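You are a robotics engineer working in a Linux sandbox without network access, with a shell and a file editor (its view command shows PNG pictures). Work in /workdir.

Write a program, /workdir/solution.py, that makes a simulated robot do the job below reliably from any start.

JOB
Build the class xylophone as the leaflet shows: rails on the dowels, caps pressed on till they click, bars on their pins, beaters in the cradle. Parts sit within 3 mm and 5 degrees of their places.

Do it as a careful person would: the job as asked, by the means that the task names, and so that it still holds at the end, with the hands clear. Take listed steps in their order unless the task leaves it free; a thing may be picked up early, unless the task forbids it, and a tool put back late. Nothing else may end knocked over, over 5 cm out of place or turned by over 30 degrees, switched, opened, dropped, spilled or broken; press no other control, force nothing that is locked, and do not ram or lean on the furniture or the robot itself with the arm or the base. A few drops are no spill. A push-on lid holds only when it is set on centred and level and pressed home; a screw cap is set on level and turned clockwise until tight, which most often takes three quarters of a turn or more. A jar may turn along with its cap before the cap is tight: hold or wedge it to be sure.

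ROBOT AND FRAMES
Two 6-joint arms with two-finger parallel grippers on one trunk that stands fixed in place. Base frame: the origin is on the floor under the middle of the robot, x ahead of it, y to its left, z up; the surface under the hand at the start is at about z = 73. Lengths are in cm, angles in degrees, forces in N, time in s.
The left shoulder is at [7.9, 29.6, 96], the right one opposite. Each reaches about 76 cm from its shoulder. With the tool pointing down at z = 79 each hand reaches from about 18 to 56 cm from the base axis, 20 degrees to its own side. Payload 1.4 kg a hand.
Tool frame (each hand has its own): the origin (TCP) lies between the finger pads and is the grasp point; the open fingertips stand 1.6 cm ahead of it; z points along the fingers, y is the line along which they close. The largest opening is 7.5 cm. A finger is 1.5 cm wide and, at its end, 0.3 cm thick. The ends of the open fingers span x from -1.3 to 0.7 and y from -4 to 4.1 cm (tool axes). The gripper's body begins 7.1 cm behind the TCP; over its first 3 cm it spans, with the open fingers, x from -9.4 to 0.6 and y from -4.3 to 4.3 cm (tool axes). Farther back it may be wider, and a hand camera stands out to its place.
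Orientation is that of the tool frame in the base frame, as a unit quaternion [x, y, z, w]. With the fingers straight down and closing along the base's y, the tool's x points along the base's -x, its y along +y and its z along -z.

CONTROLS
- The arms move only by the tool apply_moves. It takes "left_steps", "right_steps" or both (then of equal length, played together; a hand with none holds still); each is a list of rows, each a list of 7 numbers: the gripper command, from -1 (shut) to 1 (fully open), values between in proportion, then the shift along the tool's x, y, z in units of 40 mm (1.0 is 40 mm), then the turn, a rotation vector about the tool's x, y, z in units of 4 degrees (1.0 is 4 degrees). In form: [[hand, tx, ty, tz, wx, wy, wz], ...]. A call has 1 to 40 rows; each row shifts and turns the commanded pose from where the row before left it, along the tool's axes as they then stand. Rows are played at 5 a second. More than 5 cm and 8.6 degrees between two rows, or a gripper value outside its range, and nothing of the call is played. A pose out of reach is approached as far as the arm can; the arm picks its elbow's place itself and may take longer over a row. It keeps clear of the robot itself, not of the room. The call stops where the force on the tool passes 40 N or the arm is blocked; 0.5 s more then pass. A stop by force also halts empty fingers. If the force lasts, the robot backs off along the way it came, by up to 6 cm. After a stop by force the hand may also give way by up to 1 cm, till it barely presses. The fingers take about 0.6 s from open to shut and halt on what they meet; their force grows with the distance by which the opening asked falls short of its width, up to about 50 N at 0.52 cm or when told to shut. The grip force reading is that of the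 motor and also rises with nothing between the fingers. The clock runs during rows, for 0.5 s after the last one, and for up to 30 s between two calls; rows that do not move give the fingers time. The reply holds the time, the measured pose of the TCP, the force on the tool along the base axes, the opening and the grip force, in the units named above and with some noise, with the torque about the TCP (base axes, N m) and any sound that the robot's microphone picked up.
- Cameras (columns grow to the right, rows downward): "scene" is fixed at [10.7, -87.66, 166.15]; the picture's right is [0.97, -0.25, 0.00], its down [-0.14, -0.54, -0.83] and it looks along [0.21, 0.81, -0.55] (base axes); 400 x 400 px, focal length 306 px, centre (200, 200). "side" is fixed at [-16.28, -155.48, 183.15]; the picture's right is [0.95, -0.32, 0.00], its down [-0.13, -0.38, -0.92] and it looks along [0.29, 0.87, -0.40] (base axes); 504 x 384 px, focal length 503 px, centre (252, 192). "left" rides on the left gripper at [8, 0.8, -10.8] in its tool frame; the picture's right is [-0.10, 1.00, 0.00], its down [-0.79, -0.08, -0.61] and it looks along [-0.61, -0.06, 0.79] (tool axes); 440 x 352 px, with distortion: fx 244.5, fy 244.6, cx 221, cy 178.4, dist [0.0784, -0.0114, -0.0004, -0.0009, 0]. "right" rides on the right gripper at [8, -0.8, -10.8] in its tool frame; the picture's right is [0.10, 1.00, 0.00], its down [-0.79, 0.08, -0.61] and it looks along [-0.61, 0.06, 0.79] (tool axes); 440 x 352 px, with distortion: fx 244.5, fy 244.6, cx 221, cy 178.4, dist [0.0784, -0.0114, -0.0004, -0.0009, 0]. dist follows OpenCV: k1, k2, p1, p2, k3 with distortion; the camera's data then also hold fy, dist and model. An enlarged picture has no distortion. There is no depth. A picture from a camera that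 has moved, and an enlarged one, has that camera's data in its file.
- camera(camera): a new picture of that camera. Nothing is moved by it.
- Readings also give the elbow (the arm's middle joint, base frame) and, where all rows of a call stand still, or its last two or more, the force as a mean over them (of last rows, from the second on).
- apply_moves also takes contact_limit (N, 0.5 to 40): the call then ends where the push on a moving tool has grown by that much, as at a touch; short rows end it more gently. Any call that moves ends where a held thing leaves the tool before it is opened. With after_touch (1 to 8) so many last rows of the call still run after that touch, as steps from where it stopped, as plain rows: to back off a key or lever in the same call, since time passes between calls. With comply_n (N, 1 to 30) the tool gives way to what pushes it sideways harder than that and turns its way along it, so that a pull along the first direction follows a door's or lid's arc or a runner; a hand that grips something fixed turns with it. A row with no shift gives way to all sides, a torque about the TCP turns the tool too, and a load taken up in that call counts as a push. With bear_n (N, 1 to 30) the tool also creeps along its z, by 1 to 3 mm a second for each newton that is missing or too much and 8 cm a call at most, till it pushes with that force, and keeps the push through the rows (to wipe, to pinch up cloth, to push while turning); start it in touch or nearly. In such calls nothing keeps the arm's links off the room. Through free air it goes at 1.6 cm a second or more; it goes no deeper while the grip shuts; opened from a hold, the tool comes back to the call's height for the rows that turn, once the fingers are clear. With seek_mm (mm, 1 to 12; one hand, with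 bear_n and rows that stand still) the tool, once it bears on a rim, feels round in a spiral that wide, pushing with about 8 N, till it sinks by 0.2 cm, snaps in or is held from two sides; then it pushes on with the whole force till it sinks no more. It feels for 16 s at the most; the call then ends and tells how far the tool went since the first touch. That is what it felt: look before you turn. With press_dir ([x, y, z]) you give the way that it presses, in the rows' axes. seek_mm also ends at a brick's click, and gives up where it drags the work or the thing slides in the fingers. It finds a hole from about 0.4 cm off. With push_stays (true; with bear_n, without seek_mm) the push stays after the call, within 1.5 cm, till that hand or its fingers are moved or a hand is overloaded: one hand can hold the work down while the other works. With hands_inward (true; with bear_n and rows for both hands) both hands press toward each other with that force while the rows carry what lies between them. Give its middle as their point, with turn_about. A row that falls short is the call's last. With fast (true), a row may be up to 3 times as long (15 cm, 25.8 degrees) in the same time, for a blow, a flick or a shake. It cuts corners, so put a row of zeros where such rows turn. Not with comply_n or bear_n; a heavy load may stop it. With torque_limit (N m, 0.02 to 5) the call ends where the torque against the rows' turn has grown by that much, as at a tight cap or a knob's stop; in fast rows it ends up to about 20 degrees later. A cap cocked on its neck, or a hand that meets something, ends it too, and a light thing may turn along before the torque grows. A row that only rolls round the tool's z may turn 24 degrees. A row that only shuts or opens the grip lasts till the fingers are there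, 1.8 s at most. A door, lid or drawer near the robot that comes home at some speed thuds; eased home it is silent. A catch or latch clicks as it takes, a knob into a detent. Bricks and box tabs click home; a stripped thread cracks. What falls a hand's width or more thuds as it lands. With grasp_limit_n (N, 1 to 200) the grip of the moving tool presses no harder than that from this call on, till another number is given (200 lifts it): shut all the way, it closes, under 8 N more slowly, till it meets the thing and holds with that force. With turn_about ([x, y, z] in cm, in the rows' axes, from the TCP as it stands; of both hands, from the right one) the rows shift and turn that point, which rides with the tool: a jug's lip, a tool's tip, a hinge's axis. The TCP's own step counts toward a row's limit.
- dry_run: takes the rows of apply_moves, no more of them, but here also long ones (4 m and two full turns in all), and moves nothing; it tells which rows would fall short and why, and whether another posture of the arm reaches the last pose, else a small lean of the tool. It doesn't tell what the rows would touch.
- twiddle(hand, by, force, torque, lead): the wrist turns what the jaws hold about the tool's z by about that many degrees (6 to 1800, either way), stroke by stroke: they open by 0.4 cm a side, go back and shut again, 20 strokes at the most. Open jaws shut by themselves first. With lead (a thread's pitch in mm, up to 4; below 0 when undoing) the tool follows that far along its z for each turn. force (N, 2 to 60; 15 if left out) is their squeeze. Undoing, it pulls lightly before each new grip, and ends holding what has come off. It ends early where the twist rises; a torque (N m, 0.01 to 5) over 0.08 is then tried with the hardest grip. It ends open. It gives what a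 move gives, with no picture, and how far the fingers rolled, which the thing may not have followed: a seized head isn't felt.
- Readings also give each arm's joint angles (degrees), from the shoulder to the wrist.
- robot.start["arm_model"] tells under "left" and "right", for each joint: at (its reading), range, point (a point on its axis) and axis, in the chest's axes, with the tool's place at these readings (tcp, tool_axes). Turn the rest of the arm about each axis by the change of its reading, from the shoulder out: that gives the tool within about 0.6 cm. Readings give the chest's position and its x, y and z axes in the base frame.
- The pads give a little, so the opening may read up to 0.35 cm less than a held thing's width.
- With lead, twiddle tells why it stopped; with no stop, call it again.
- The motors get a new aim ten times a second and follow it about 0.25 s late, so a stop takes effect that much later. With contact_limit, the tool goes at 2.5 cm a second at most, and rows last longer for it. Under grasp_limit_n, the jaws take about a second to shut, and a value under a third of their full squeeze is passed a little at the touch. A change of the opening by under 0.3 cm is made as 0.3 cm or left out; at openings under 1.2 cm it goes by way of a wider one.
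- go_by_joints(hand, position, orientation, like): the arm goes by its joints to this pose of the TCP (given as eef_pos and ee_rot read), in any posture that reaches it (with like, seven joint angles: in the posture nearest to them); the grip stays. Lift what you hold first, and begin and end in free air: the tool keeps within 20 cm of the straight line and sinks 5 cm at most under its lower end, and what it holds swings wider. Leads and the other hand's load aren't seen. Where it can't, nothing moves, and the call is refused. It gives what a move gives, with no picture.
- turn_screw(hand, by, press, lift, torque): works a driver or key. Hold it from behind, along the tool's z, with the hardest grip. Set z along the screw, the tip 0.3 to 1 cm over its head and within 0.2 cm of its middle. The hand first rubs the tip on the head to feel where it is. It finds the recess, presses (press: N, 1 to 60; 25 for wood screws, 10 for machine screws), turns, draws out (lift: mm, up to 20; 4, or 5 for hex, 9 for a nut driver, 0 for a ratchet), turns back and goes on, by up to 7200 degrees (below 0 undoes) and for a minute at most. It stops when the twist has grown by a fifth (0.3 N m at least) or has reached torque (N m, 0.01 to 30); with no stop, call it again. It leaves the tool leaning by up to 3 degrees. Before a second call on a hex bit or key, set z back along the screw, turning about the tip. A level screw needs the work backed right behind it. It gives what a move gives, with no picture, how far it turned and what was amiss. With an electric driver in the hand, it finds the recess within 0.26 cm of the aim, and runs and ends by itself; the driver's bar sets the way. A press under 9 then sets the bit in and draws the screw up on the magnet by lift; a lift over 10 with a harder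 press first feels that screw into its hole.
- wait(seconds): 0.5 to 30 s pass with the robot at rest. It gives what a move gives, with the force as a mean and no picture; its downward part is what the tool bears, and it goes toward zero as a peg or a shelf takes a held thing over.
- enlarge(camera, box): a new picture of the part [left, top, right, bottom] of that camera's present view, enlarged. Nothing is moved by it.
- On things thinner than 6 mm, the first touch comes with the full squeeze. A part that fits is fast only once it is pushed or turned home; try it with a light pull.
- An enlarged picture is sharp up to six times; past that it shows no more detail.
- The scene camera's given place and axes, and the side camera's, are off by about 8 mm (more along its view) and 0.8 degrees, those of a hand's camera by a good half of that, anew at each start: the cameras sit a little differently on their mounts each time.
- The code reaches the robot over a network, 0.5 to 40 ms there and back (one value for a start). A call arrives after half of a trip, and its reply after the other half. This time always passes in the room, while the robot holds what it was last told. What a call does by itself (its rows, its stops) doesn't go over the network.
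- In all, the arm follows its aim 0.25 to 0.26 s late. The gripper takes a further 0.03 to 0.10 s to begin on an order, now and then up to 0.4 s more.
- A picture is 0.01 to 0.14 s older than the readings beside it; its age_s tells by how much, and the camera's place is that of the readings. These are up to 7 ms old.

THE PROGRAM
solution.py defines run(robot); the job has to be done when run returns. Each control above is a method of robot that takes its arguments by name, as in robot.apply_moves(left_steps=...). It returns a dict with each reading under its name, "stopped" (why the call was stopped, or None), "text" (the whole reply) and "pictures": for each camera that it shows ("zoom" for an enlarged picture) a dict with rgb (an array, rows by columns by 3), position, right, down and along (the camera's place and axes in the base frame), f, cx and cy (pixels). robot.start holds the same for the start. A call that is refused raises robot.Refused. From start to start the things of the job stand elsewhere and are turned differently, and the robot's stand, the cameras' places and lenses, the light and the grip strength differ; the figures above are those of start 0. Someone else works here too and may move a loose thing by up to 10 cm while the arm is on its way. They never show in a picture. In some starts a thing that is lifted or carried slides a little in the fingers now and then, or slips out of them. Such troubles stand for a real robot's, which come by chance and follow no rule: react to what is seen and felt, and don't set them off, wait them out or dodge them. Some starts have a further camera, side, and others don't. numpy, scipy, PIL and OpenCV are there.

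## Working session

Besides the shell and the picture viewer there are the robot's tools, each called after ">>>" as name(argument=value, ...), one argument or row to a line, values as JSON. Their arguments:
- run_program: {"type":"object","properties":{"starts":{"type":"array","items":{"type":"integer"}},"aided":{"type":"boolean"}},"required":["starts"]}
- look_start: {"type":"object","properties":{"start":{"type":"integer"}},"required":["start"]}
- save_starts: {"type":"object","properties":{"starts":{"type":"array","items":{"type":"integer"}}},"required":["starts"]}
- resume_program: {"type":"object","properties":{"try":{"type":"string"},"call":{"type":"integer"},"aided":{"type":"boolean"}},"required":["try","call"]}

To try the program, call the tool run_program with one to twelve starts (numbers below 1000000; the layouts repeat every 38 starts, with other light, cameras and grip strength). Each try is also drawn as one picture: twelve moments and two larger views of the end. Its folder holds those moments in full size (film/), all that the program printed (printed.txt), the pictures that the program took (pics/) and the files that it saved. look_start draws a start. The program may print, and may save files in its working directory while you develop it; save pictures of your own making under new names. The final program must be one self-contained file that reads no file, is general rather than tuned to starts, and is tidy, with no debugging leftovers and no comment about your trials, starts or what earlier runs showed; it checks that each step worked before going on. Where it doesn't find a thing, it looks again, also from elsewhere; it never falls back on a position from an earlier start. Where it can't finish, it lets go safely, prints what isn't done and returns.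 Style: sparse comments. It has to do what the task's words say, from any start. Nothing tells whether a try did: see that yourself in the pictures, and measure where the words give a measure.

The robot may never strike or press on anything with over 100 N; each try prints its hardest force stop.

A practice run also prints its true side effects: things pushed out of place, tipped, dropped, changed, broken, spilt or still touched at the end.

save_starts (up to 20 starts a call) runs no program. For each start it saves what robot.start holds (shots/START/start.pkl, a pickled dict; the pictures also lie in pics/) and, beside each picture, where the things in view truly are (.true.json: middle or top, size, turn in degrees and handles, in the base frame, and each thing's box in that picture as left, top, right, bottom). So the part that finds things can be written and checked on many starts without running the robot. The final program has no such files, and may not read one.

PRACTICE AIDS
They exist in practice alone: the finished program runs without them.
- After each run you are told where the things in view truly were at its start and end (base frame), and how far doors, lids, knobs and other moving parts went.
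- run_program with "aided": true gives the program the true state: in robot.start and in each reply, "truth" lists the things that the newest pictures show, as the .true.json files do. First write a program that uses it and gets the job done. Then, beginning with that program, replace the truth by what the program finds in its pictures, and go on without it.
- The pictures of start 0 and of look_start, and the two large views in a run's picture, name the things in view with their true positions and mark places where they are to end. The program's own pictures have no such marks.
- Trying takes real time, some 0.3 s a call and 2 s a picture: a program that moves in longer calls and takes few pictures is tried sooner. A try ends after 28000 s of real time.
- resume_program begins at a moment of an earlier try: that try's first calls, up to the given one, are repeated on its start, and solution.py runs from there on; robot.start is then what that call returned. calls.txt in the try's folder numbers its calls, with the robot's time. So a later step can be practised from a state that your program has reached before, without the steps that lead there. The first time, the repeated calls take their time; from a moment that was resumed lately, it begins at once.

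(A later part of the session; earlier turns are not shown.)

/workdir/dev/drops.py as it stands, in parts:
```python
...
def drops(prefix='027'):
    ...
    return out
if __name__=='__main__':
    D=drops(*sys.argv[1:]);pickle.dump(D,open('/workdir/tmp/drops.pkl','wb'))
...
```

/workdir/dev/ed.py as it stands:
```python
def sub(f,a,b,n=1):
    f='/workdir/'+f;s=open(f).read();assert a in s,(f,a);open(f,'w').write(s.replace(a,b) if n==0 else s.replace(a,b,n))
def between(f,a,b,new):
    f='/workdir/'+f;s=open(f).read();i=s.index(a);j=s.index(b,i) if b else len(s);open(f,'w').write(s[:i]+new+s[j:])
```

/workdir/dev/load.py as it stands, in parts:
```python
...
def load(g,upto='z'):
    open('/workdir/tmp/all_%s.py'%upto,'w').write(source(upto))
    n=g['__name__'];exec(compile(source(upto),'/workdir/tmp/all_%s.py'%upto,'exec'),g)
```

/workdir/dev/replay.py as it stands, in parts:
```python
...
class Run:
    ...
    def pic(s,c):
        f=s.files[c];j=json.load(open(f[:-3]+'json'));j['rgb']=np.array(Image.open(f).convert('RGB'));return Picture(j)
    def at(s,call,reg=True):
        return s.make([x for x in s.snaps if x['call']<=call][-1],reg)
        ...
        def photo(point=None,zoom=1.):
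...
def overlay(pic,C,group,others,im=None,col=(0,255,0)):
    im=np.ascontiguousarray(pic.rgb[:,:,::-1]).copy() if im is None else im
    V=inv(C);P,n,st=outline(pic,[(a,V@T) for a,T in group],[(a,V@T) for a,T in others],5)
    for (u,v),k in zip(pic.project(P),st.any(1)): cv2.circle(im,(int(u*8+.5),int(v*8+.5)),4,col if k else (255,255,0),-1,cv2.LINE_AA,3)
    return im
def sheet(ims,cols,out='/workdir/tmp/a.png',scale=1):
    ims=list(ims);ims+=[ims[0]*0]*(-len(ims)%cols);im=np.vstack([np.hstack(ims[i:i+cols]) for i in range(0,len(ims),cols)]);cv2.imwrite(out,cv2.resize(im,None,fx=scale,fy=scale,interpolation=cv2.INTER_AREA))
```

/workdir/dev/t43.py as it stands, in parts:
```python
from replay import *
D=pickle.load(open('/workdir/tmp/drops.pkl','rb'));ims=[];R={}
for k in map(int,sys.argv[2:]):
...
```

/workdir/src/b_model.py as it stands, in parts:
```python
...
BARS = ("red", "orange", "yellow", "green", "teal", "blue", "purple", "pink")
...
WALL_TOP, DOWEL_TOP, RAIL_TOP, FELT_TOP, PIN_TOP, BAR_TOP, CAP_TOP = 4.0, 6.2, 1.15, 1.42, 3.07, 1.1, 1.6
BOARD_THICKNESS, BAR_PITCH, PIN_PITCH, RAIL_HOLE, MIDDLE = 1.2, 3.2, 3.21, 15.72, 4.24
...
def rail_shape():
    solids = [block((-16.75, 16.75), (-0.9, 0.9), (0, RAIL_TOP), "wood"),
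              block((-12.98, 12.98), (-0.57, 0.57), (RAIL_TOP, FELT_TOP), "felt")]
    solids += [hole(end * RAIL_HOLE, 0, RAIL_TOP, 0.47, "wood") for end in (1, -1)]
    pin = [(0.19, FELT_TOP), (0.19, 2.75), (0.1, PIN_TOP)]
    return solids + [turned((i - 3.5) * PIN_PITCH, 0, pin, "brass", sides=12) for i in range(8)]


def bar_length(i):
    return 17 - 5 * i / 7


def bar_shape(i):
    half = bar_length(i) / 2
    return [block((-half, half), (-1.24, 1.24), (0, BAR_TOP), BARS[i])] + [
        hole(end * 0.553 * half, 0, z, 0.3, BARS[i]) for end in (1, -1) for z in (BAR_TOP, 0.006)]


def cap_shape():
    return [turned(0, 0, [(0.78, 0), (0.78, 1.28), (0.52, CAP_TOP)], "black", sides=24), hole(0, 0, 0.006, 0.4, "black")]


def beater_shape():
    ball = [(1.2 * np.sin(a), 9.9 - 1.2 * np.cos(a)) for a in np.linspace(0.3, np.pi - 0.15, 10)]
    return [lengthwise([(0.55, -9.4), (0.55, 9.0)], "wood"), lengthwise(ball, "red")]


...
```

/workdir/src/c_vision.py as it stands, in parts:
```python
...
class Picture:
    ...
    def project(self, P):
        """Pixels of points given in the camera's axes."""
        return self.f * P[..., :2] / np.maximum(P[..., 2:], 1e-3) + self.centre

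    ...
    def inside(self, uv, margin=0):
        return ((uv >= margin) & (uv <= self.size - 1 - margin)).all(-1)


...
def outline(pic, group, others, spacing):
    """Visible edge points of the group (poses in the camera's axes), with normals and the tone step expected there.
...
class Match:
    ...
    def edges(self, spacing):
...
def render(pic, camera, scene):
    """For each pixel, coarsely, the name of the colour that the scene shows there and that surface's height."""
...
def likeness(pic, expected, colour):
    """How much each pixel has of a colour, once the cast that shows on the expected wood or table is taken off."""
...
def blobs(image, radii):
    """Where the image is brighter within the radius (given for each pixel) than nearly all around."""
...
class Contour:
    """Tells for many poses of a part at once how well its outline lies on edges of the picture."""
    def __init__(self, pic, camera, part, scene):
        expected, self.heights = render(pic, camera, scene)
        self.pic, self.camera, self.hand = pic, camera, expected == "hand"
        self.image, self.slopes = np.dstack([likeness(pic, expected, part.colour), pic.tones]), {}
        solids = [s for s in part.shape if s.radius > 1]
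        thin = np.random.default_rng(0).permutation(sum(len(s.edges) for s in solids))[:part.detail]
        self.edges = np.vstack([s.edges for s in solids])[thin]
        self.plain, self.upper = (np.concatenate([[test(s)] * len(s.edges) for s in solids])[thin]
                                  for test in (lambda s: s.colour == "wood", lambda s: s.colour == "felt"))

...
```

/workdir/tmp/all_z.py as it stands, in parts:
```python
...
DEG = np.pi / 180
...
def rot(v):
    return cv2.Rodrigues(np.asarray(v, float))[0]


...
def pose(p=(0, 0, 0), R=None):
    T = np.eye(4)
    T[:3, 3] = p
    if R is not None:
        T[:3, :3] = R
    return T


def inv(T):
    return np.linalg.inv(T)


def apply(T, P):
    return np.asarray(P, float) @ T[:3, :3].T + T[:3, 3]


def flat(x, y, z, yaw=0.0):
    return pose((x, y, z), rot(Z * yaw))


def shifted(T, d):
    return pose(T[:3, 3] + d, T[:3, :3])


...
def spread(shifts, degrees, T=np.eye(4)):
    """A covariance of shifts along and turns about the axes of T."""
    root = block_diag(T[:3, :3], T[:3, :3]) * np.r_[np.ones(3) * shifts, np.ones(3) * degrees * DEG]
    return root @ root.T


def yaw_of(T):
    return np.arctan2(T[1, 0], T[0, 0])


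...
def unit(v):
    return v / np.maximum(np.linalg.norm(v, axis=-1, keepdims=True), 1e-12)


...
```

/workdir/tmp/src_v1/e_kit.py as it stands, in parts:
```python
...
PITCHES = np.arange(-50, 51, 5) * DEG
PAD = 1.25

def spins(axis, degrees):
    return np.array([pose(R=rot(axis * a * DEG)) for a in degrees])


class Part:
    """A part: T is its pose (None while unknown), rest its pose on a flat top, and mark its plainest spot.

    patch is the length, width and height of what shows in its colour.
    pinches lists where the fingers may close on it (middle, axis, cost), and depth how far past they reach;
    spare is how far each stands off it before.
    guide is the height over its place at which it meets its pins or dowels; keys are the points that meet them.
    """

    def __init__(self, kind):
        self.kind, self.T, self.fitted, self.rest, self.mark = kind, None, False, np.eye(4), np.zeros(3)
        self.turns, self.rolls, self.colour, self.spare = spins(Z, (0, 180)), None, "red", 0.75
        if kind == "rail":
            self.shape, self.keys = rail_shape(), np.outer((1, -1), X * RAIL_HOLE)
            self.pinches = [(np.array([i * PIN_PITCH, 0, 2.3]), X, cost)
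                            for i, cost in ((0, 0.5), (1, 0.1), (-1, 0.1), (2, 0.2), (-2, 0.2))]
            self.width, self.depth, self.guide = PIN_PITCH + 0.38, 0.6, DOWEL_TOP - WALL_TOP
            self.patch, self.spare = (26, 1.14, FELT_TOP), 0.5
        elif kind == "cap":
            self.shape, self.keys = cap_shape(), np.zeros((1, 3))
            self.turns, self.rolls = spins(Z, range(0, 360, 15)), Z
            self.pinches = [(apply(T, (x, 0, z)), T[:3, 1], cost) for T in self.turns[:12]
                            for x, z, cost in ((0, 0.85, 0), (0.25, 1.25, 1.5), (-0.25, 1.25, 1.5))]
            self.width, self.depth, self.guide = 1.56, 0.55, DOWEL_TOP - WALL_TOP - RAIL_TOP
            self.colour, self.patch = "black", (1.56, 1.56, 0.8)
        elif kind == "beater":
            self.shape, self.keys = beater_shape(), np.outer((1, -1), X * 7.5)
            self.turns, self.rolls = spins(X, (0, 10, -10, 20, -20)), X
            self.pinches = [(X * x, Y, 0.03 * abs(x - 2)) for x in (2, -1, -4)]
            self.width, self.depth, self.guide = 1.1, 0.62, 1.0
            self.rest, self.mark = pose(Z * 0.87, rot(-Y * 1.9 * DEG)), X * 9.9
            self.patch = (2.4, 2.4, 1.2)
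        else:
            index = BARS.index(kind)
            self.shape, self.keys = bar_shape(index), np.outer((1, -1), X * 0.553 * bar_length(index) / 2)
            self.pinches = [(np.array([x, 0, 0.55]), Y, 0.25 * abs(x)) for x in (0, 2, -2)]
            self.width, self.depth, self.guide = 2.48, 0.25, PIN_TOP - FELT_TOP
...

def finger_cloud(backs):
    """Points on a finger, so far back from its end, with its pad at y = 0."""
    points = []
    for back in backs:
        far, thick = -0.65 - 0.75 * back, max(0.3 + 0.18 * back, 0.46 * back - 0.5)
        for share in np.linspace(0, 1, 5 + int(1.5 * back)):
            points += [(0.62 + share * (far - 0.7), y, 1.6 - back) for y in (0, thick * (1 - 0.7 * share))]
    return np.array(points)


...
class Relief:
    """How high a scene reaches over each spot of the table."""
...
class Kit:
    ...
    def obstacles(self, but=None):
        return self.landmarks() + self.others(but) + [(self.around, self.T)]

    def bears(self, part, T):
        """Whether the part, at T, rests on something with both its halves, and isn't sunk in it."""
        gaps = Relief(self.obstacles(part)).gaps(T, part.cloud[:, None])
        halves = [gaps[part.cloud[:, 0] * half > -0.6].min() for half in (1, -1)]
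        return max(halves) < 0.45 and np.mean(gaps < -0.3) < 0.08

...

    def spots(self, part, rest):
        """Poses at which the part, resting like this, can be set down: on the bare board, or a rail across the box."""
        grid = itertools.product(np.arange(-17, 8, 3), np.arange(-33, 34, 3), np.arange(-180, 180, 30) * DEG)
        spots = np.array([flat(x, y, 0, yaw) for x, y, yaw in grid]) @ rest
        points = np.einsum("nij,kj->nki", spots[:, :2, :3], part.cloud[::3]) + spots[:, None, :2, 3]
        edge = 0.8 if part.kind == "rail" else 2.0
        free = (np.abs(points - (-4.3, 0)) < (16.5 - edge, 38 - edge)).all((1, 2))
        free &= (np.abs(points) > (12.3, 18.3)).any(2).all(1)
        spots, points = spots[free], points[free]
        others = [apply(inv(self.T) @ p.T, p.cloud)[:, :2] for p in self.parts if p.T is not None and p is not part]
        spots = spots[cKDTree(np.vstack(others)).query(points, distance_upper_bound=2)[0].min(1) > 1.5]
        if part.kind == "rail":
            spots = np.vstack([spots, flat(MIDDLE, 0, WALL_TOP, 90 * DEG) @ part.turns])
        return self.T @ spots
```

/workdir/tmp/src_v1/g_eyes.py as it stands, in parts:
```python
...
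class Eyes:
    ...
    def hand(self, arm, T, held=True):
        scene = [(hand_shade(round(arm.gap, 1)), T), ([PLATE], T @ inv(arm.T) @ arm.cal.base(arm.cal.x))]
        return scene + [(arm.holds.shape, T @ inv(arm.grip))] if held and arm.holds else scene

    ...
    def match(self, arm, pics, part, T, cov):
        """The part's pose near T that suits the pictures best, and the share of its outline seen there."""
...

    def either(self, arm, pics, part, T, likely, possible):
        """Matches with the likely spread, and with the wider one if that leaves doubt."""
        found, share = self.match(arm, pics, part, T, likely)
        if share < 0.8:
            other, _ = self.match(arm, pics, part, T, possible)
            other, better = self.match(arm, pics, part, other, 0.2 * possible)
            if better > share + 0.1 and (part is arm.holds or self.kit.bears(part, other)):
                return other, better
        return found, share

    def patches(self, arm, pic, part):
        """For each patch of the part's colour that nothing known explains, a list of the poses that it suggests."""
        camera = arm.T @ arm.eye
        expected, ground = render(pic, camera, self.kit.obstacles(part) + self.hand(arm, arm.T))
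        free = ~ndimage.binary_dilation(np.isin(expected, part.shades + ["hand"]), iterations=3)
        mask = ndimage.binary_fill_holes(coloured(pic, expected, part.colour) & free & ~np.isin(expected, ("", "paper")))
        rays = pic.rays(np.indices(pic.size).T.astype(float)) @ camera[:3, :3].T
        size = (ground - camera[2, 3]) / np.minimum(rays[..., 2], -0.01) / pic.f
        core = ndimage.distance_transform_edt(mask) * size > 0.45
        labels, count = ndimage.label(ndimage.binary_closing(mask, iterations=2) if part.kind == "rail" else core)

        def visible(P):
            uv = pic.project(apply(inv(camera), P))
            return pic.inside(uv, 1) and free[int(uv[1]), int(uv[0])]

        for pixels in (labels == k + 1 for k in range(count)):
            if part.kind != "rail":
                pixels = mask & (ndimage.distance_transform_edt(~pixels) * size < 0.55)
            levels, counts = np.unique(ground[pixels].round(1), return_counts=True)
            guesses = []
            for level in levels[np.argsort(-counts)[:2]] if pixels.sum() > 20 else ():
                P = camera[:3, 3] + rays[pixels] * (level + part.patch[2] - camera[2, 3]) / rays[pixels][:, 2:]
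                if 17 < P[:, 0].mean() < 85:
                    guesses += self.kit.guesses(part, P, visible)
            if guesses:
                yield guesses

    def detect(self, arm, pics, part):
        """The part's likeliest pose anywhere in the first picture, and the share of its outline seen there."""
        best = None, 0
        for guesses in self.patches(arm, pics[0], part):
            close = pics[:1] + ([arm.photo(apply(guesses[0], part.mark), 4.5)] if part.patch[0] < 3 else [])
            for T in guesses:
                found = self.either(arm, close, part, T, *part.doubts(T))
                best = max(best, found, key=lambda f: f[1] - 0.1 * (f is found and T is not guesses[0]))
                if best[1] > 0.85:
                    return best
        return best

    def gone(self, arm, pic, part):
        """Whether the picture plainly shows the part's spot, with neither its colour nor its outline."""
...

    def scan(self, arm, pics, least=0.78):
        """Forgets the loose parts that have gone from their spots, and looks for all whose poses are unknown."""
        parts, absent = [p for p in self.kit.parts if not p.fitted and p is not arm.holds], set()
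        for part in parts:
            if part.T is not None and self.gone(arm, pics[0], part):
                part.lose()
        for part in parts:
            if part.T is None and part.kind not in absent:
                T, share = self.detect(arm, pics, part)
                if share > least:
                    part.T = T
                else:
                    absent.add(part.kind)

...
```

```bash
cd /workdir/dev; cat > e.py <<'E'
from ed import *
between('src/e_kit.py','def spins(','def finger_cloud','''def spins(axis, degrees):
    return np.array([pose(R=rot(axis * a * DEG)) for a in degrees])


class Part:
    """A part: T is its pose (None while unknown), mark its plainest spot and patch the size of what shows in its colour.

    ups are its own directions that can point up on a flat top, and stances the turns from which it is looked for.
    rests are the ways to let it go on a flat top, the most useful first.
    pinches lists where the fingers may close on it: middle, axis, width, how far past they reach, and a cost;
    spare is how far each stands off it before.
    guide is the height over its place at which it meets its pins or dowels; keys are the points that meet them.
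    """

    def __init__(self, kind):
        self.kind, self.T, self.last, self.fitted = kind, None, None, False
        self.turns, self.rolls, self.colour, self.spare = spins(Z, (0, 180)), None, "red", 0.75
        if kind == "rail":
            self.shape, self.keys, self.mark = rail_shape(), np.outer((1, -1), X * RAIL_HOLE), Z * RAIL_TOP / 2
            self.pinches = [(np.array([i * PIN_PITCH, 0, 2.3]), X, PIN_PITCH + 0.38, 0.6, cost)
                            for i, cost in ((0, 0.5), (1, 0.1), (-1, 0.1), (2, 0.2), (-2, 0.2))]
            self.guide, self.patch, self.spare = DOWEL_TOP - WALL_TOP, (33.5, 1.14), 0.5
            self.ups, self.stances = [Z, Y, -Y], spins(X, (0, 40, -40, 90, -90, 130, -130))
            rests = [spins(X, (angle, -angle)) for angle in (25, 90)]
        elif kind == "cap":
            self.shape, self.keys, self.mark = cap_shape(), np.zeros((1, 3)), Z * CAP_TOP / 2
            self.turns, self.rolls = spins(Z, range(0, 360, 15)), Z
            self.pinches = [(apply(T, (x, 0, z)), T[:3, 1], 1.56, 0.55, cost) for T in self.turns[:12]
                            for x, z, cost in ((0, 0.85, 0), (0.25, 1.25, 1.5), (-0.25, 1.25, 1.5))]
            self.pinches.append((self.mark, Z, CAP_TOP, 0.45, 0.5))
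            self.guide, self.patch, self.colour = DOWEL_TOP - WALL_TOP - RAIL_TOP, (1.56, 1.56), "black"
            self.ups = [Z, X, -X, -Z]
            self.stances = np.vstack([spins(Y, (0, 180)), spins(Z, range(0, 360, 90)) @ spins(Y, (90,))])
            rests = [spins(Y, (90, -90)), spins(Y, (180,))]
        elif kind == "beater":
            self.shape, self.keys, self.mark = beater_shape(), np.outer((1, -1), X * 7.5), X * 9.9
            self.turns, self.rolls = spins(X, (0, 10, -10, 20, -20)), X
            self.pinches = [(X * x, Y, 1.1, 0.62, 0.03 * abs(x - 2)) for x in (2, -1, -4, 5)]
            self.guide, self.patch = 1.0, (2.4, 2.4)
            self.ups, self.stances, rests = [Z, rot(Y * 1.9 * DEG) @ Z], spins(Z, range(0, 360, 40)), []
        else:
            length = bar_length(BARS.index(kind))
            self.shape, self.keys = bar_shape(BARS.index(kind)), np.outer((1, -1), X * 0.553 * length / 2)
            self.mark = Z * BAR_TOP / 2
            self.pinches = [(self.mark + X * x, axis, width, 0.25, 0.25 * abs(x))
                            for x in (0, 2, -2, 4.5, -4.5) for axis, width in ((Y, 2.48), (Z, BAR_TOP))]
            self.guide, self.patch, self.colour = PIN_TOP - FELT_TOP, (length, 2.48), kind
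            self.ups, self.stances = [Z, Y, -Y, -Z], spins(X, (0, 30, -30, 60, -60, 90))
            rests = [spins(X, (25, -25, 50, -50)), spins(Y, (80, -80)), spins(X, (90, -90)), spins(X, (180,))]
        self.shades = [self.colour] + ["felt"] * (self.colour == "red")
        self.name = kind + " bar" if kind in BARS else kind
        points = np.vstack([s.edges[:, 0] for s in self.shape])
        self.cloud = points[np.unique(np.rint(points / 0.5), axis=0, return_index=True)[1]]
        self.rests = [np.array([self.lying(T) for T in way]) for way in [spins(Y, [-1.9 * (kind == "beater")])] + rests]

    @property
    def firm(self):
        return self.fitted and self.kind in ("rail", "cap")

    def lose(self, near=None):
        self.T, self.fitted, self.last = None, False, self.T[:3, 3] if near is None else near

    def misses(self, T, target):
        """How far its keys are, when it is at T, from theirs at the target."""
        return apply(T, self.keys) - apply(target, self.keys)

    def about(self, T, turn):
        """T turned about the part's mark, in its own axes."""
        return T @ pose(self.mark) @ pose(R=rot(turn)) @ pose(-self.mark)

    def lying(self, T):
        """The pose with T's tilt that it gets when it is tipped over its lowest point on a flat top."""
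        R = rot(-Z * np.arctan2(-T[0, 1], T[1, 1]) if self.kind == "cap" else -Z * yaw_of(T) * (T[2, 0] ** 2 < 0.9)) @ T[:3, :3]
        lowest = self.cloud[(self.cloud @ R[2]).argmin()]
        return pose(lowest * (1, 1, 0) - R @ lowest, R)

    def tilt(self, T):
        """The turn, in its own axes, that would lay it as on a flat top."""
        return np.cross(max(self.ups, key=lambda up: up @ T[2, :3]), T[2, :3])

    def level(self, T):
        return np.linalg.norm(self.tilt(T)) < 3 * DEG

    def unrolled(self, T):
        """T with a round part's y laid level."""
        if self.kind == "beater":
            return self.about(T, -X * np.arctan2(T[2, 1], T[2, 2]))
        return self.about(T, Z * np.arctan2(T[2, 1], T[2, 0])) if self.kind == "cap" and abs(T[2, 2]) < 0.99 else T

    def doubt(self, T):
        """How far off a pose at which it was seen may be."""
        turn = 8 if self.kind == "cap" else 3
        return spread((0.3, 0.3, 0.08), (0.5, 0.5, turn)) if self.level(T) else spread(0.3, (5, turn, turn), T)

    def askew(self, up):
        """Level pinches across a rolled bar or rail, which meet it at two edges."""
        y = unit(np.cross(up, X))
        corners = self.shape[0].corners - self.mark
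        depth = abs(corners[(corners @ y).argmax()] @ np.cross(X, y))
        return [(self.mark + X * i * PIN_PITCH, y, np.ptp(corners @ y), min(depth + 0.25, 0.9), 1 + 0.3 * abs(i))
                for i in (0, 1, -1)]

    def grips(self, T):
        """Tool poses, in its own axes, that pinch it when it lies at T; with their widths and what speaks against them."""
        grips, up, pinches = [], T[2, :3], self.pinches
        if self.rolls is None and (min(abs(up[1:])) > 0.26 or self.kind == "rail" and up[2] < 0.5):
            pinches = pinches + self.askew(up)
        for (middle, axis, width, depth, cost), sign in itertools.product(pinches, (1, -1)):
            if abs(axis @ up) < 0.3:
                y = sign * axis
                down = unit((up @ y) * y - up)
                for pitch in PITCHES:
                    z = rot(-y * pitch) @ down
                    pad = middle - down * (0.35 * np.cos(pitch) + 0.6 * abs(np.sin(pitch)) - depth)
                    if self.kind != "rail" or (z[2] < -0.5 if axis is X else abs(z[0]) < 0.45):
                        grips.append((pose(pad - PAD * z, np.c_[np.cross(y, z), y, z]), width, cost + 2 * abs(axis @ up)))
        return map(np.array, zip(*grips))


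''')
between('src/e_kit.py','    def bears(self','    def spots(','''    def settled(self, part, T, eye):
        """The nearest pose along the line of sight at which the part lies level on something; None if there is none."""
        tilt = part.tilt(T)
        if np.linalg.norm(tilt) < (25 if part.kind == "cap" else 14) * DEG:
            T, slides = part.about(T, tilt), np.arange(-2, 2, 0.03)
            poses = np.array([shifted(T, unit(apply(T, part.mark) - eye) * slide) for slide in slides])
            gaps = np.abs(Relief(self.obstacles(part)).gaps(poses, part.cloud))
            if gaps.min() < 0.05:
                return poses[(gaps + 0.03 * np.abs(slides)).argmin()]
        return None

''')
sub('src/c_vision.py','[:part.detail]','[:400 if part.rolls is not None else 200]')
between('src/g_eyes.py','    def either(self','    def scan(self','''    def patches(self, arm, pic, part):
        """Patches of the part's colour that nothing known explains, each as points just over the ground there."""
        camera = arm.T @ arm.eye
        expected, ground = render(pic, camera, self.kit.obstacles(part) + self.hand(arm, arm.T))
        rays = pic.rays(np.indices(pic.size).T.astype(float)) @ camera[:3, :3].T
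        reach = (ground + 0.8 - camera[2, 3]) / np.minimum(rays[..., 2], -0.01)
        size, mask = np.maximum(reach, 1) * (rays @ camera[:3, 2]) / pic.f, likeness(pic, expected, part.colour)
        free = ~ndimage.binary_dilation(np.isin(expected, part.shades + ["hand"]), iterations=3)
        free &= ~np.isin(expected, ("", "paper"))
        if part.kind == "cap":
            mask = blobs(mask, 0.85 / size) & free
        else:
            mask = ndimage.binary_closing((mask > 0) & free, iterations=2)
        if part.kind == "rail":
            mask |= (likeness(pic, expected, "wood") > 0) & ndimage.binary_erosion(expected == "table", iterations=3) & free
        elif part.kind != "cap":
            core = ndimage.distance_transform_edt(ndimage.binary_fill_holes(mask)) * size > 0.3 * min(part.patch[1], 4 - part.patch[0] / 2).clip(1.2)
            mask &= ndimage.distance_transform_edt(~core) * size < 0.8 if core.any() else False
        labels, count = ndimage.label(mask)
        for pixels in sorted((labels == k + 1 for k in range(count)), key=lambda pixels: -pixels.sum())[:6]:
            level = np.percentile(ground[pixels], 60) + 0.8
            P = camera[:3, 3] + rays[pixels] * (level - camera[2, 3]) / rays[pixels][:, 2:]
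            if len(P) > 3 and max(16, self.kit.T[0, 3] - 28) < P[:, 0].mean() < 85:
                yield P

    def hunt(self, arm, pic, part, P):
        """Poses at which the part would show as the patch P, the likeliest first. Each stance breeds its own."""
        middle, (variances, axes), length = P.mean(0), np.linalg.eigh(np.cov(P[:, :2].T)), part.patch[0]
        across, along = np.sqrt(12 * np.maximum(variances, 0))
        if across > 1.5 * part.patch[1] + 1 or along > 1.3 * length + 1 or along < 0.25 * length * (part.kind != "cap"):
            return []
        camera, rng, groups = arm.T @ arm.eye, np.random.default_rng(0), len(part.stances)
        contour = Contour(pic, camera, part, self.kit.obstacles(part) + self.hand(arm, arm.T))
        relief, cloud = Relief(self.kit.obstacles(part)), part.cloud[::1 + len(part.cloud) // 60]
        sight = middle - camera[:3, 3]
        arms = np.sqrt((np.cross(np.eye(3)[:, None], part.cloud - part.mark) ** 2).sum(2).mean(1))
        arms = np.where(X if part.kind == "beater" else 0, np.inf, arms)
        poses = np.repeat((flat(*middle, np.arctan2(axes[1, 1], axes[0, 1])) @ part.stances)[:, None], 300, 1)
        shape = poses.shape[:2]
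        if part.rolls is None:
            poses[..., :3, 3] += poses[..., :3, 0] * rng.normal(size=shape + (1,)) * max(length - along, 0) / 2.5
        wide = np.array([1, 3, 6 if part.kind == "beater" else 1]) if part.kind != "cap" else 0.6
        for size in (0.4, 0.3, 0.22, 0.16, 0.11, 0.08, 0.05, 0.03):
            noise = size * rng.normal(size=shape + (7,)) * (np.arange(shape[1]) >= 8 * (size < 0.4))[:, None]
            poses[..., :3, 3] += 0.6 * noise[..., :3] + 3 * noise[..., 6:] * unit(sight)
            turns = Rotation.from_rotvec((noise[..., 3:6] / arms * wide).reshape(-1, 3)).as_matrix()
            poses[..., :3, :3] = poses[..., :3, :3] @ turns.reshape(shape + (3, 3))
            tried = poses.reshape(-1, 4, 4) @ pose(-part.mark)
            scores = contour.scores(tried, round(max(0.7 * size * pic.f / np.linalg.norm(sight), 1)))
            scores -= 0.1 * np.clip(np.abs(relief.gaps(tried, cloud, 0.1)) - 0.25, 0, 1.5)
            order = np.argsort(-scores.reshape(shape))[:, :8]
            poses, shape = poses[np.arange(groups)[:, None], np.tile(order, 12)], (groups, 96)
            wide = np.array([0.7, 2, 1]) if part.kind != "cap" else 0.7
        best = scores.reshape(shape).max(1)
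        self.scores = np.sort(best)[::-1]
        return [part.unrolled(poses[k, 0] @ pose(-part.mark)) for k in np.argsort(-best)[:3] if best[k] > max(best.max() - 0.08, 0.3)]

    def detect(self, arm, pics, part):
        """The part's likeliest pose anywhere in the first picture, and the share of its outline seen there."""
        best, most = (None, 0), 0
        for P in self.patches(arm, pics[0], part):
            close = [arm.photo(P.mean(0), 4.5)] if part.kind == "cap" else pics
            for T in self.hunt(arm, close[0], part, P):
                for guess in (self.kit.settled(part, T, (arm.T @ arm.eye)[:3, 3]), T):
                    if guess is not None:
                        found = self.match(arm, close, part, guess, spread(0.15, 3) if guess is T else 0.4 * part.doubt(guess))
                        worth = found[1] - 0.1 * (guess is T)
                        if worth > most + 0.02:
                            best, most = found, worth
            if most > 0.8:
                break
        return best

    def gone(self, arm, pic, part):
        """Whether the picture plainly shows the part's spot, with neither its colour nor its outline."""
        camera, scene = arm.T @ arm.eye, self.kit.obstacles(part) + self.hand(arm, arm.T)
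        mark = apply(part.T, part.mark)
        if not pic.inside(pic.project(apply(inv(camera), mark)), 10) or unit(mark - camera[:3, 3])[2] > -0.6:
            return False
        expected, heights = render(pic, camera, scene + [(part.shape, part.T)])
        own = np.isin(expected, part.shades) & (heights > render(pic, camera, scene)[1])
        own &= ~ndimage.binary_dilation(expected == "hand", iterations=6)
        near = ndimage.maximum_filter(likeness(pic, expected, part.colour), 7) > (-2.6 if part.kind == "cap" else 0)
        if own.sum() < 100 or near[own].mean() > 0.4:
            return False
        return self.match(arm, [pic], part, part.T, part.doubt(part.T))[1] < 0.5

''')
sub('src/g_eyes.py','0.3 * min(part.patch[1], 4 - part.patch[0] / 2).clip(1.2)','(0.7 if part.kind == "beater" else 0.35)')
E
python3 e.py; cat > t44.py <<'E'
from replay import *
import multiprocessing as mp
D=pickle.load(open('/workdir/tmp/drops.pkl','rb'));R={}
def centre(part,T):
    lo=np.min([s.low for s in part.shape],0);hi=np.max([s.high for s in part.shape],0);return apply(T,(lo+hi)/2)
def one(k):
    x=D[k];r=R.setdefault(x['run'],None) or Run(x['run']);R[x['run']]=r;t=x['t'];out=[]
    for c in x['calls'][:3]:
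        e,a,pics=r.at(c);part=e.kit.parts[x['idx']];part.T=None;a.holds=None;t0=time.time();e.scores=[0]
        T,sh=e.detect(a,pics,part);dt=time.time()-t0;P=apply(e.kit.T,np.array(t['centre'])-x['origin'])
        tt=t['tilt'] if x['kind']!='beater' else abs(90-t['tilt'])
        if T is None: err=None;im=pics[0].rgb[:,:,::-1].copy()
        else:
            tilt=np.arccos(np.clip(T[2,2],-1,1))/DEG;d=np.linalg.norm(centre(part,T)-P);dtl=abs(tilt-tt)
            err=(d,dtl,min(dtl,abs(180-tilt-tt)),tilt)
            z=a.photo(P,4.5 if x['kind']=='cap' else 1.6);im=overlay(z,a.T@a.eye,[(part.shape,T)],e.kit.obstacles(part)+e.hand(a,a.T),None,(255,0,255))
        cv2.putText(im,'%d T%d'%(k,tt)+(' %.2f d%.1f t%d'%(sh,err[0],err[3]) if err else ''),(4,30),0,.9,(0,255,255),2)
        out.append((sh,err,dt,im))
        if sh>.72 and (err[0]<3 or x['kind'] not in('cap',)): break
    return k,out
if __name__=='__main__':
    g=sys.argv[1];ks=[int(v) for v in sys.argv[2:]] or [k for k,x in enumerate(D) if x['t'] and x['t']['centre'][2]>60 and (x['kind'] if x['kind'] not in BARS else 'bar')==g]
    res=mp.Pool(2).map(one,ks,6);bad=[];n=dict(ok=0,flip=0,off=0,miss=0);ds=[]
    for k,out in res:
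        sh,err,dt,im=out[-1] if out[-1][0]>.72 else max(out,key=lambda o:o[0])
        cls='miss' if sh<=.72 else 'off' if err[0]>.6 or err[2]>15 else 'flip' if err[1]>25 else 'ok';n[cls]+=1
        if cls=='ok': ds.append(err[0])
        if cls!='ok' or len(sys.argv)>2: print(k,cls,'T%d'%D[k]['t']['tilt'],' | '.join('%.2f '%o[0]+('d%.1f t%d'%(o[1][0],o[1][3]) if o[1] else '-') for o in out));bad.append(im)
    print(n,'first look',sum(len(o)==1 for _,o in res),'d median %.2f'%np.median(ds),'time %.1f'%np.mean([o[2] for _,out in res for o in out]))
    if bad: sheet(bad[:25],5,scale=.6)
E
time python3 t44.py bar
```

```text
4 off T0 0.84 d0.1 t15
5 off T29 0.76 d0.7 t31
6 flip T0 0.99 d0.1 t179
8 off T90 0.75 d1.5 t89
18 off T43 0.41 d3.3 t114 | 0.00 - | 0.74 d28.0 t55
20 off T20 0.77 d1.1 t16
24 miss T0 0.58 d0.4 t30 | 0.48 d0.6 t85 | 0.42 d1.0 t90
32 off T90 0.83 d1.5 t101
33 off T0 0.73 d2.5 t44
34 off T45 0.61 d0.2 t21 | 0.27 d1.5 t50 | 0.82 d0.8 t46
44 miss T0 0.71 d0.1 t0 | 0.62 d4.8 t20 | 0.69 d0.4 t21
47 off T175 0.93 d0.7 t10
50 flip T116 0.69 d2.3 t62 | 0.00 - | 0.90 d0.3 t67
51 off T0 0.43 d1.1 t89 | 0.65 d0.6 t86 | 0.92 d0.7 t10
59 flip T180 0.60 d0.4 t0 | 1.00 d0.1 t0
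62 flip T180 0.87 d0.1 t0
65 miss T0 0.60 d0.8 t30 | 0.48 d0.6 t27 | 0.33 d0.8 t89
71 off T10 0.81 d0.9 t13
73 off T115 0.84 d1.1 t66
75 flip T174 0.96 d0.3 t0
84 off T90 0.84 d4.1 t78
87 flip T130 0.81 d0.1 t41
89 off T0 0.93 d0.1 t18
97 off T3 0.61 d1.2 t50 | 0.87 d0.3 t20
98 off T35 0.67 d1.4 t41 | 0.68 d3.0 t44 | 0.81 d0.5 t179
101 off T124 0.71 d1.3 t57 | 0.81 d1.7 t52
110 off T0 0.89 d0.0 t19
112 off T0 0.72 d0.7 t18
114 off T126 0.91 d1.0 t123
115 off T46 0.46 d0.6 t0 | 0.54 d0.9 t126 | 0.78 d1.0 t41
123 off T87 0.82 d1.4 t82
125 off T0 0.80 d1.6 t18
127 off T90 0.73 d1.5 t90
128 off T0 0.89 d0.2 t20
137 off T0 0.88 d0.3 t21
141 off T90 0.78 d1.3 t91
142 off T0 0.95 d0.3 t21
151 miss T0 0.64 d2.3 t9 | 0.59 d1.6 t0 | 0.62 d2.4 t135
153 off T31 0.76 d0.6 t30
{'ok': 51, 'flip': 6, 'off': 29, 'miss': 4} first look 67 d median 0.13 time 0.7
real	1m18.051s
user	2m25.284s
sys	0m3.377s
```

View /workdir/tmp/a.png

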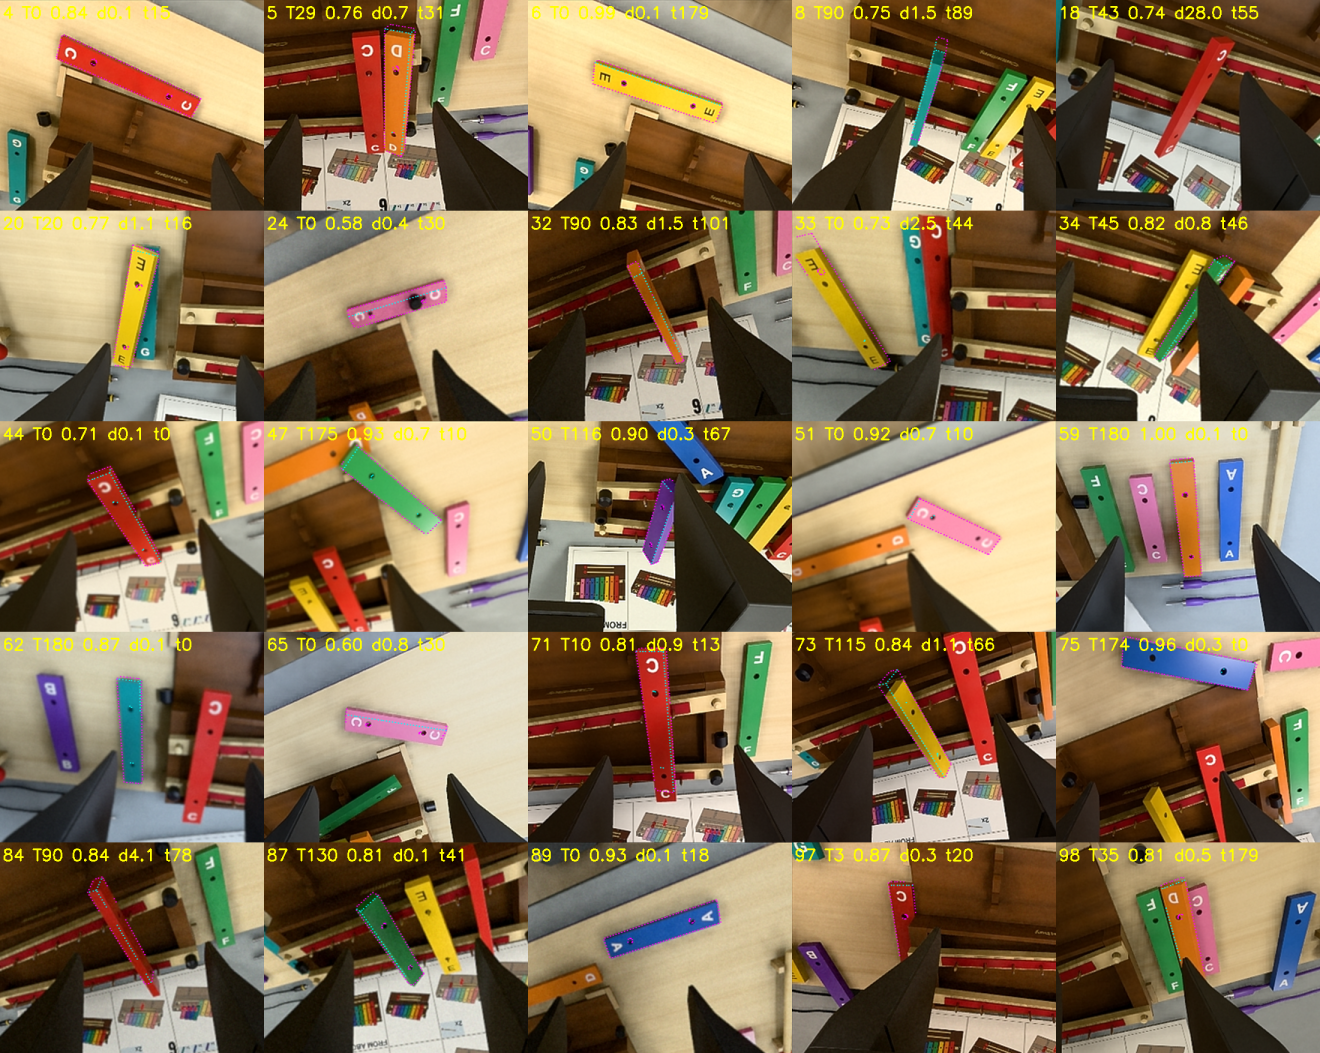

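```bash
cd /workdir/dev; cat > e.py <<'E'
from ed import *
between('src/g_eyes.py','    def hunt(self','    def detect(','''    def hunt(self, arm, pic, part, P):
        """Poses at which the part would show as the patch P, the likeliest first. Each stance breeds its own."""
        middle, (variances, axes), length = P.mean(0), np.linalg.eigh(np.cov(P[:, :2].T)), part.patch[0]
        across, along = np.sqrt(12 * np.maximum(variances, 0))
        if across > 1.5 * part.patch[1] + 1 or along > 1.3 * length + 1 or along < 0.25 * length * (part.kind != "cap"):
            return []
        camera, rng = arm.T @ arm.eye, np.random.default_rng(0)
        contour = Contour(pic, camera, part, self.kit.obstacles(part) + self.hand(arm, arm.T))
        relief, cloud = Relief(self.kit.obstacles(part)), part.cloud[::1 + len(part.cloud) // 60]
        sight, tips = middle - camera[:3, 3], np.array([tip for _, tip in part.stances])
        starts = flat(*middle, np.arctan2(axes[1, 1], axes[0, 1])) @ np.array([T for T, _ in part.stances])
        scale = np.c_[np.tile((0.3 + max(length - along, 0) / 2.5, 0.3, 1.5), (len(tips), 1)), tips * DEG][:, None]
        genes, groups = rng.normal(size=(len(tips), 400, 6)), np.arange(len(tips))[:, None]
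        for size in 0.35 * 0.8 ** np.arange(12):
            d = (genes * scale).reshape(-1, 6)
            poses = np.repeat(starts, genes.shape[1], 0)
            poses[:, :3, 3] += d[:, :2] @ np.c_[axes[:, ::-1].T, (0, 0)] + d[:, 2:3] * unit(sight)
            poses[:, :3, :3] = Rotation.from_euler("z", d[:, 5:]).as_matrix() @ poses[:, :3, :3] @ Rotation.from_euler("xy", d[:, 3:5]).as_matrix()
            poses = poses @ pose(-part.mark)
            scores = contour.scores(poses, round(max(0.7 * size * pic.f / np.linalg.norm(sight), 1)))
            scores -= 0.1 * np.clip(np.abs(relief.gaps(poses, cloud, 0.1)) - 0.2, 0, 1.5)
            order = np.argsort(-scores.reshape(len(tips), -1))[:, :12]
            best, picks = genes[groups, order], rng.integers(12, size=(3, 130))
            mixed = best[:, picks[0] // 2] + 0.6 * (best[:, picks[1]] - best[:, picks[2]])
            genes = np.hstack([best, mixed + 0.5 * size * rng.normal(size=mixed.shape)])
        found = poses.reshape(len(tips), -1, 4, 4)[groups, order][:, 0]
        best = scores.reshape(len(tips), -1).max(1) + 0.04 * ~tips[:, :2].any(1)
        self.scores = best
        return [part.unrolled(found[k]) for k in np.argsort(-best)[:3] if best[k] > max(best.max() - 0.08, 0.3)]

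''')
sub('src/e_kit.py','self.ups, self.stances = [Z, Y, -Y], spins(X, (0, 40, -40, 90, -90, 130, -130))','''self.ups = [Z, Y, -Y]
            self.stances = stances(spins(X, (0, 90, -90)), 0, 0, 2) + stances(spins(X, (30, -30, 120, -120)), 20, 4, 2)''')
sub('src/e_kit.py','self.stances = np.vstack([spins(Y, (0, 180)), spins(Z, range(0, 360, 90)) @ spins(Y, (90,))])','self.stances = stances(spins(Y, (0, 180)), 0, 0, 0) + stances(spins(Z, range(0, 360, 90)) @ spins(Y, [90]), 0, 0, 25)')
sub('src/e_kit.py','self.ups, self.stances, rests = [Z, rot(Y * 1.9 * DEG) @ Z], spins(Z, range(0, 360, 40)), []','''self.ups, rests = [Z, rot(Y * 1.9 * DEG) @ Z], []
            self.stances = stances(spins(Z, range(0, 360, 40)), 0, 8, 14)''')
sub('src/e_kit.py','self.ups, self.stances = [Z, Y, -Y, -Z], spins(X, (0, 30, -30, 60, -60, 90))','''self.ups = [Z, Y, -Y, -Z]
            self.stances = stances(spins(X, (0, 90)), 0, 0, 3) + stances(spins(X, (20, -20, 60, -60)), 14, 10, 3)''')
sub('src/e_kit.py','class Part:','''def stances(poses, *degrees):
    """Poses, each with how far a part may be rolled, tipped and turned from it."""
    return [(T, degrees) for T in poses]


class Part:''')
sub('src/g_eyes.py','''        free &= ~np.isin(expected, ("", "paper"))
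''','')
sub('src/g_eyes.py','''            if len(P) > 3 and max''','''            if len(P) > 3 and np.isin(expected[pixels], ("", "paper")).mean() < 0.5 and max''')
sub('src/g_eyes.py','''        for pixels in sorted((labels == k + 1 for k in range(count)), key=lambda pixels: -pixels.sum())[:6]:
            level = np.percentile(ground[pixels], 60) + 0.8''','''        for pixels in sorted((labels == k + 1 for k in range(count)), key=lambda pixels: -pixels.sum()):
            level = np.percentile(np.where(expected == "paper", self.kit.T[2, 3], ground)[pixels], 80) + 0.8''')
E
python3 e.py; time python3 t44.py bar
```

```text
7 miss T20 0.58 d0.3 t57 | 0.70 d0.7 t0 | 0.68 d0.8 t0
9 miss T32 0.55 d3.3 t0 | 0.35 d4.7 t0 | 0.69 d2.7 t61
24 miss T0 0.59 d0.3 t30 | 0.47 d0.6 t90 | 0.25 d0.8 t90
31 off T31 0.76 d0.4 t0
32 off T90 0.87 d0.9 t101
47 flip T175 0.92 d0.1 t11
50 flip T116 0.91 d0.4 t64
51 off T0 0.72 d0.5 t40
59 flip T180 0.83 d0.1 t0
62 flip T180 0.86 d0.2 t0
65 off T0 0.78 d0.5 t33
71 off T10 0.88 d0.9 t0
73 flip T115 0.99 d0.1 t65
75 flip T174 0.96 d0.4 t0
76 off T0 0.65 d0.1 t0 | 0.74 d0.5 t22
77 off T13 0.94 d0.2 t34
87 flip T130 0.87 d0.5 t40
98 off T35 0.79 d0.5 t0
101 flip T124 0.94 d0.2 t55
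110 off T0 0.89 d0.1 t20
114 flip T126 0.94 d0.4 t55
115 off T46 0.68 d0.8 t45 | 0.72 d1.0 t43 | 0.83 d1.2 t43
123 off T87 0.78 d0.7 t83
{'ok': 67, 'flip': 9, 'off': 11, 'miss': 3} first look 78 d median 0.10 time 1.1
real	1m31.929s
user	2m49.091s
sys	0m3.676s
```

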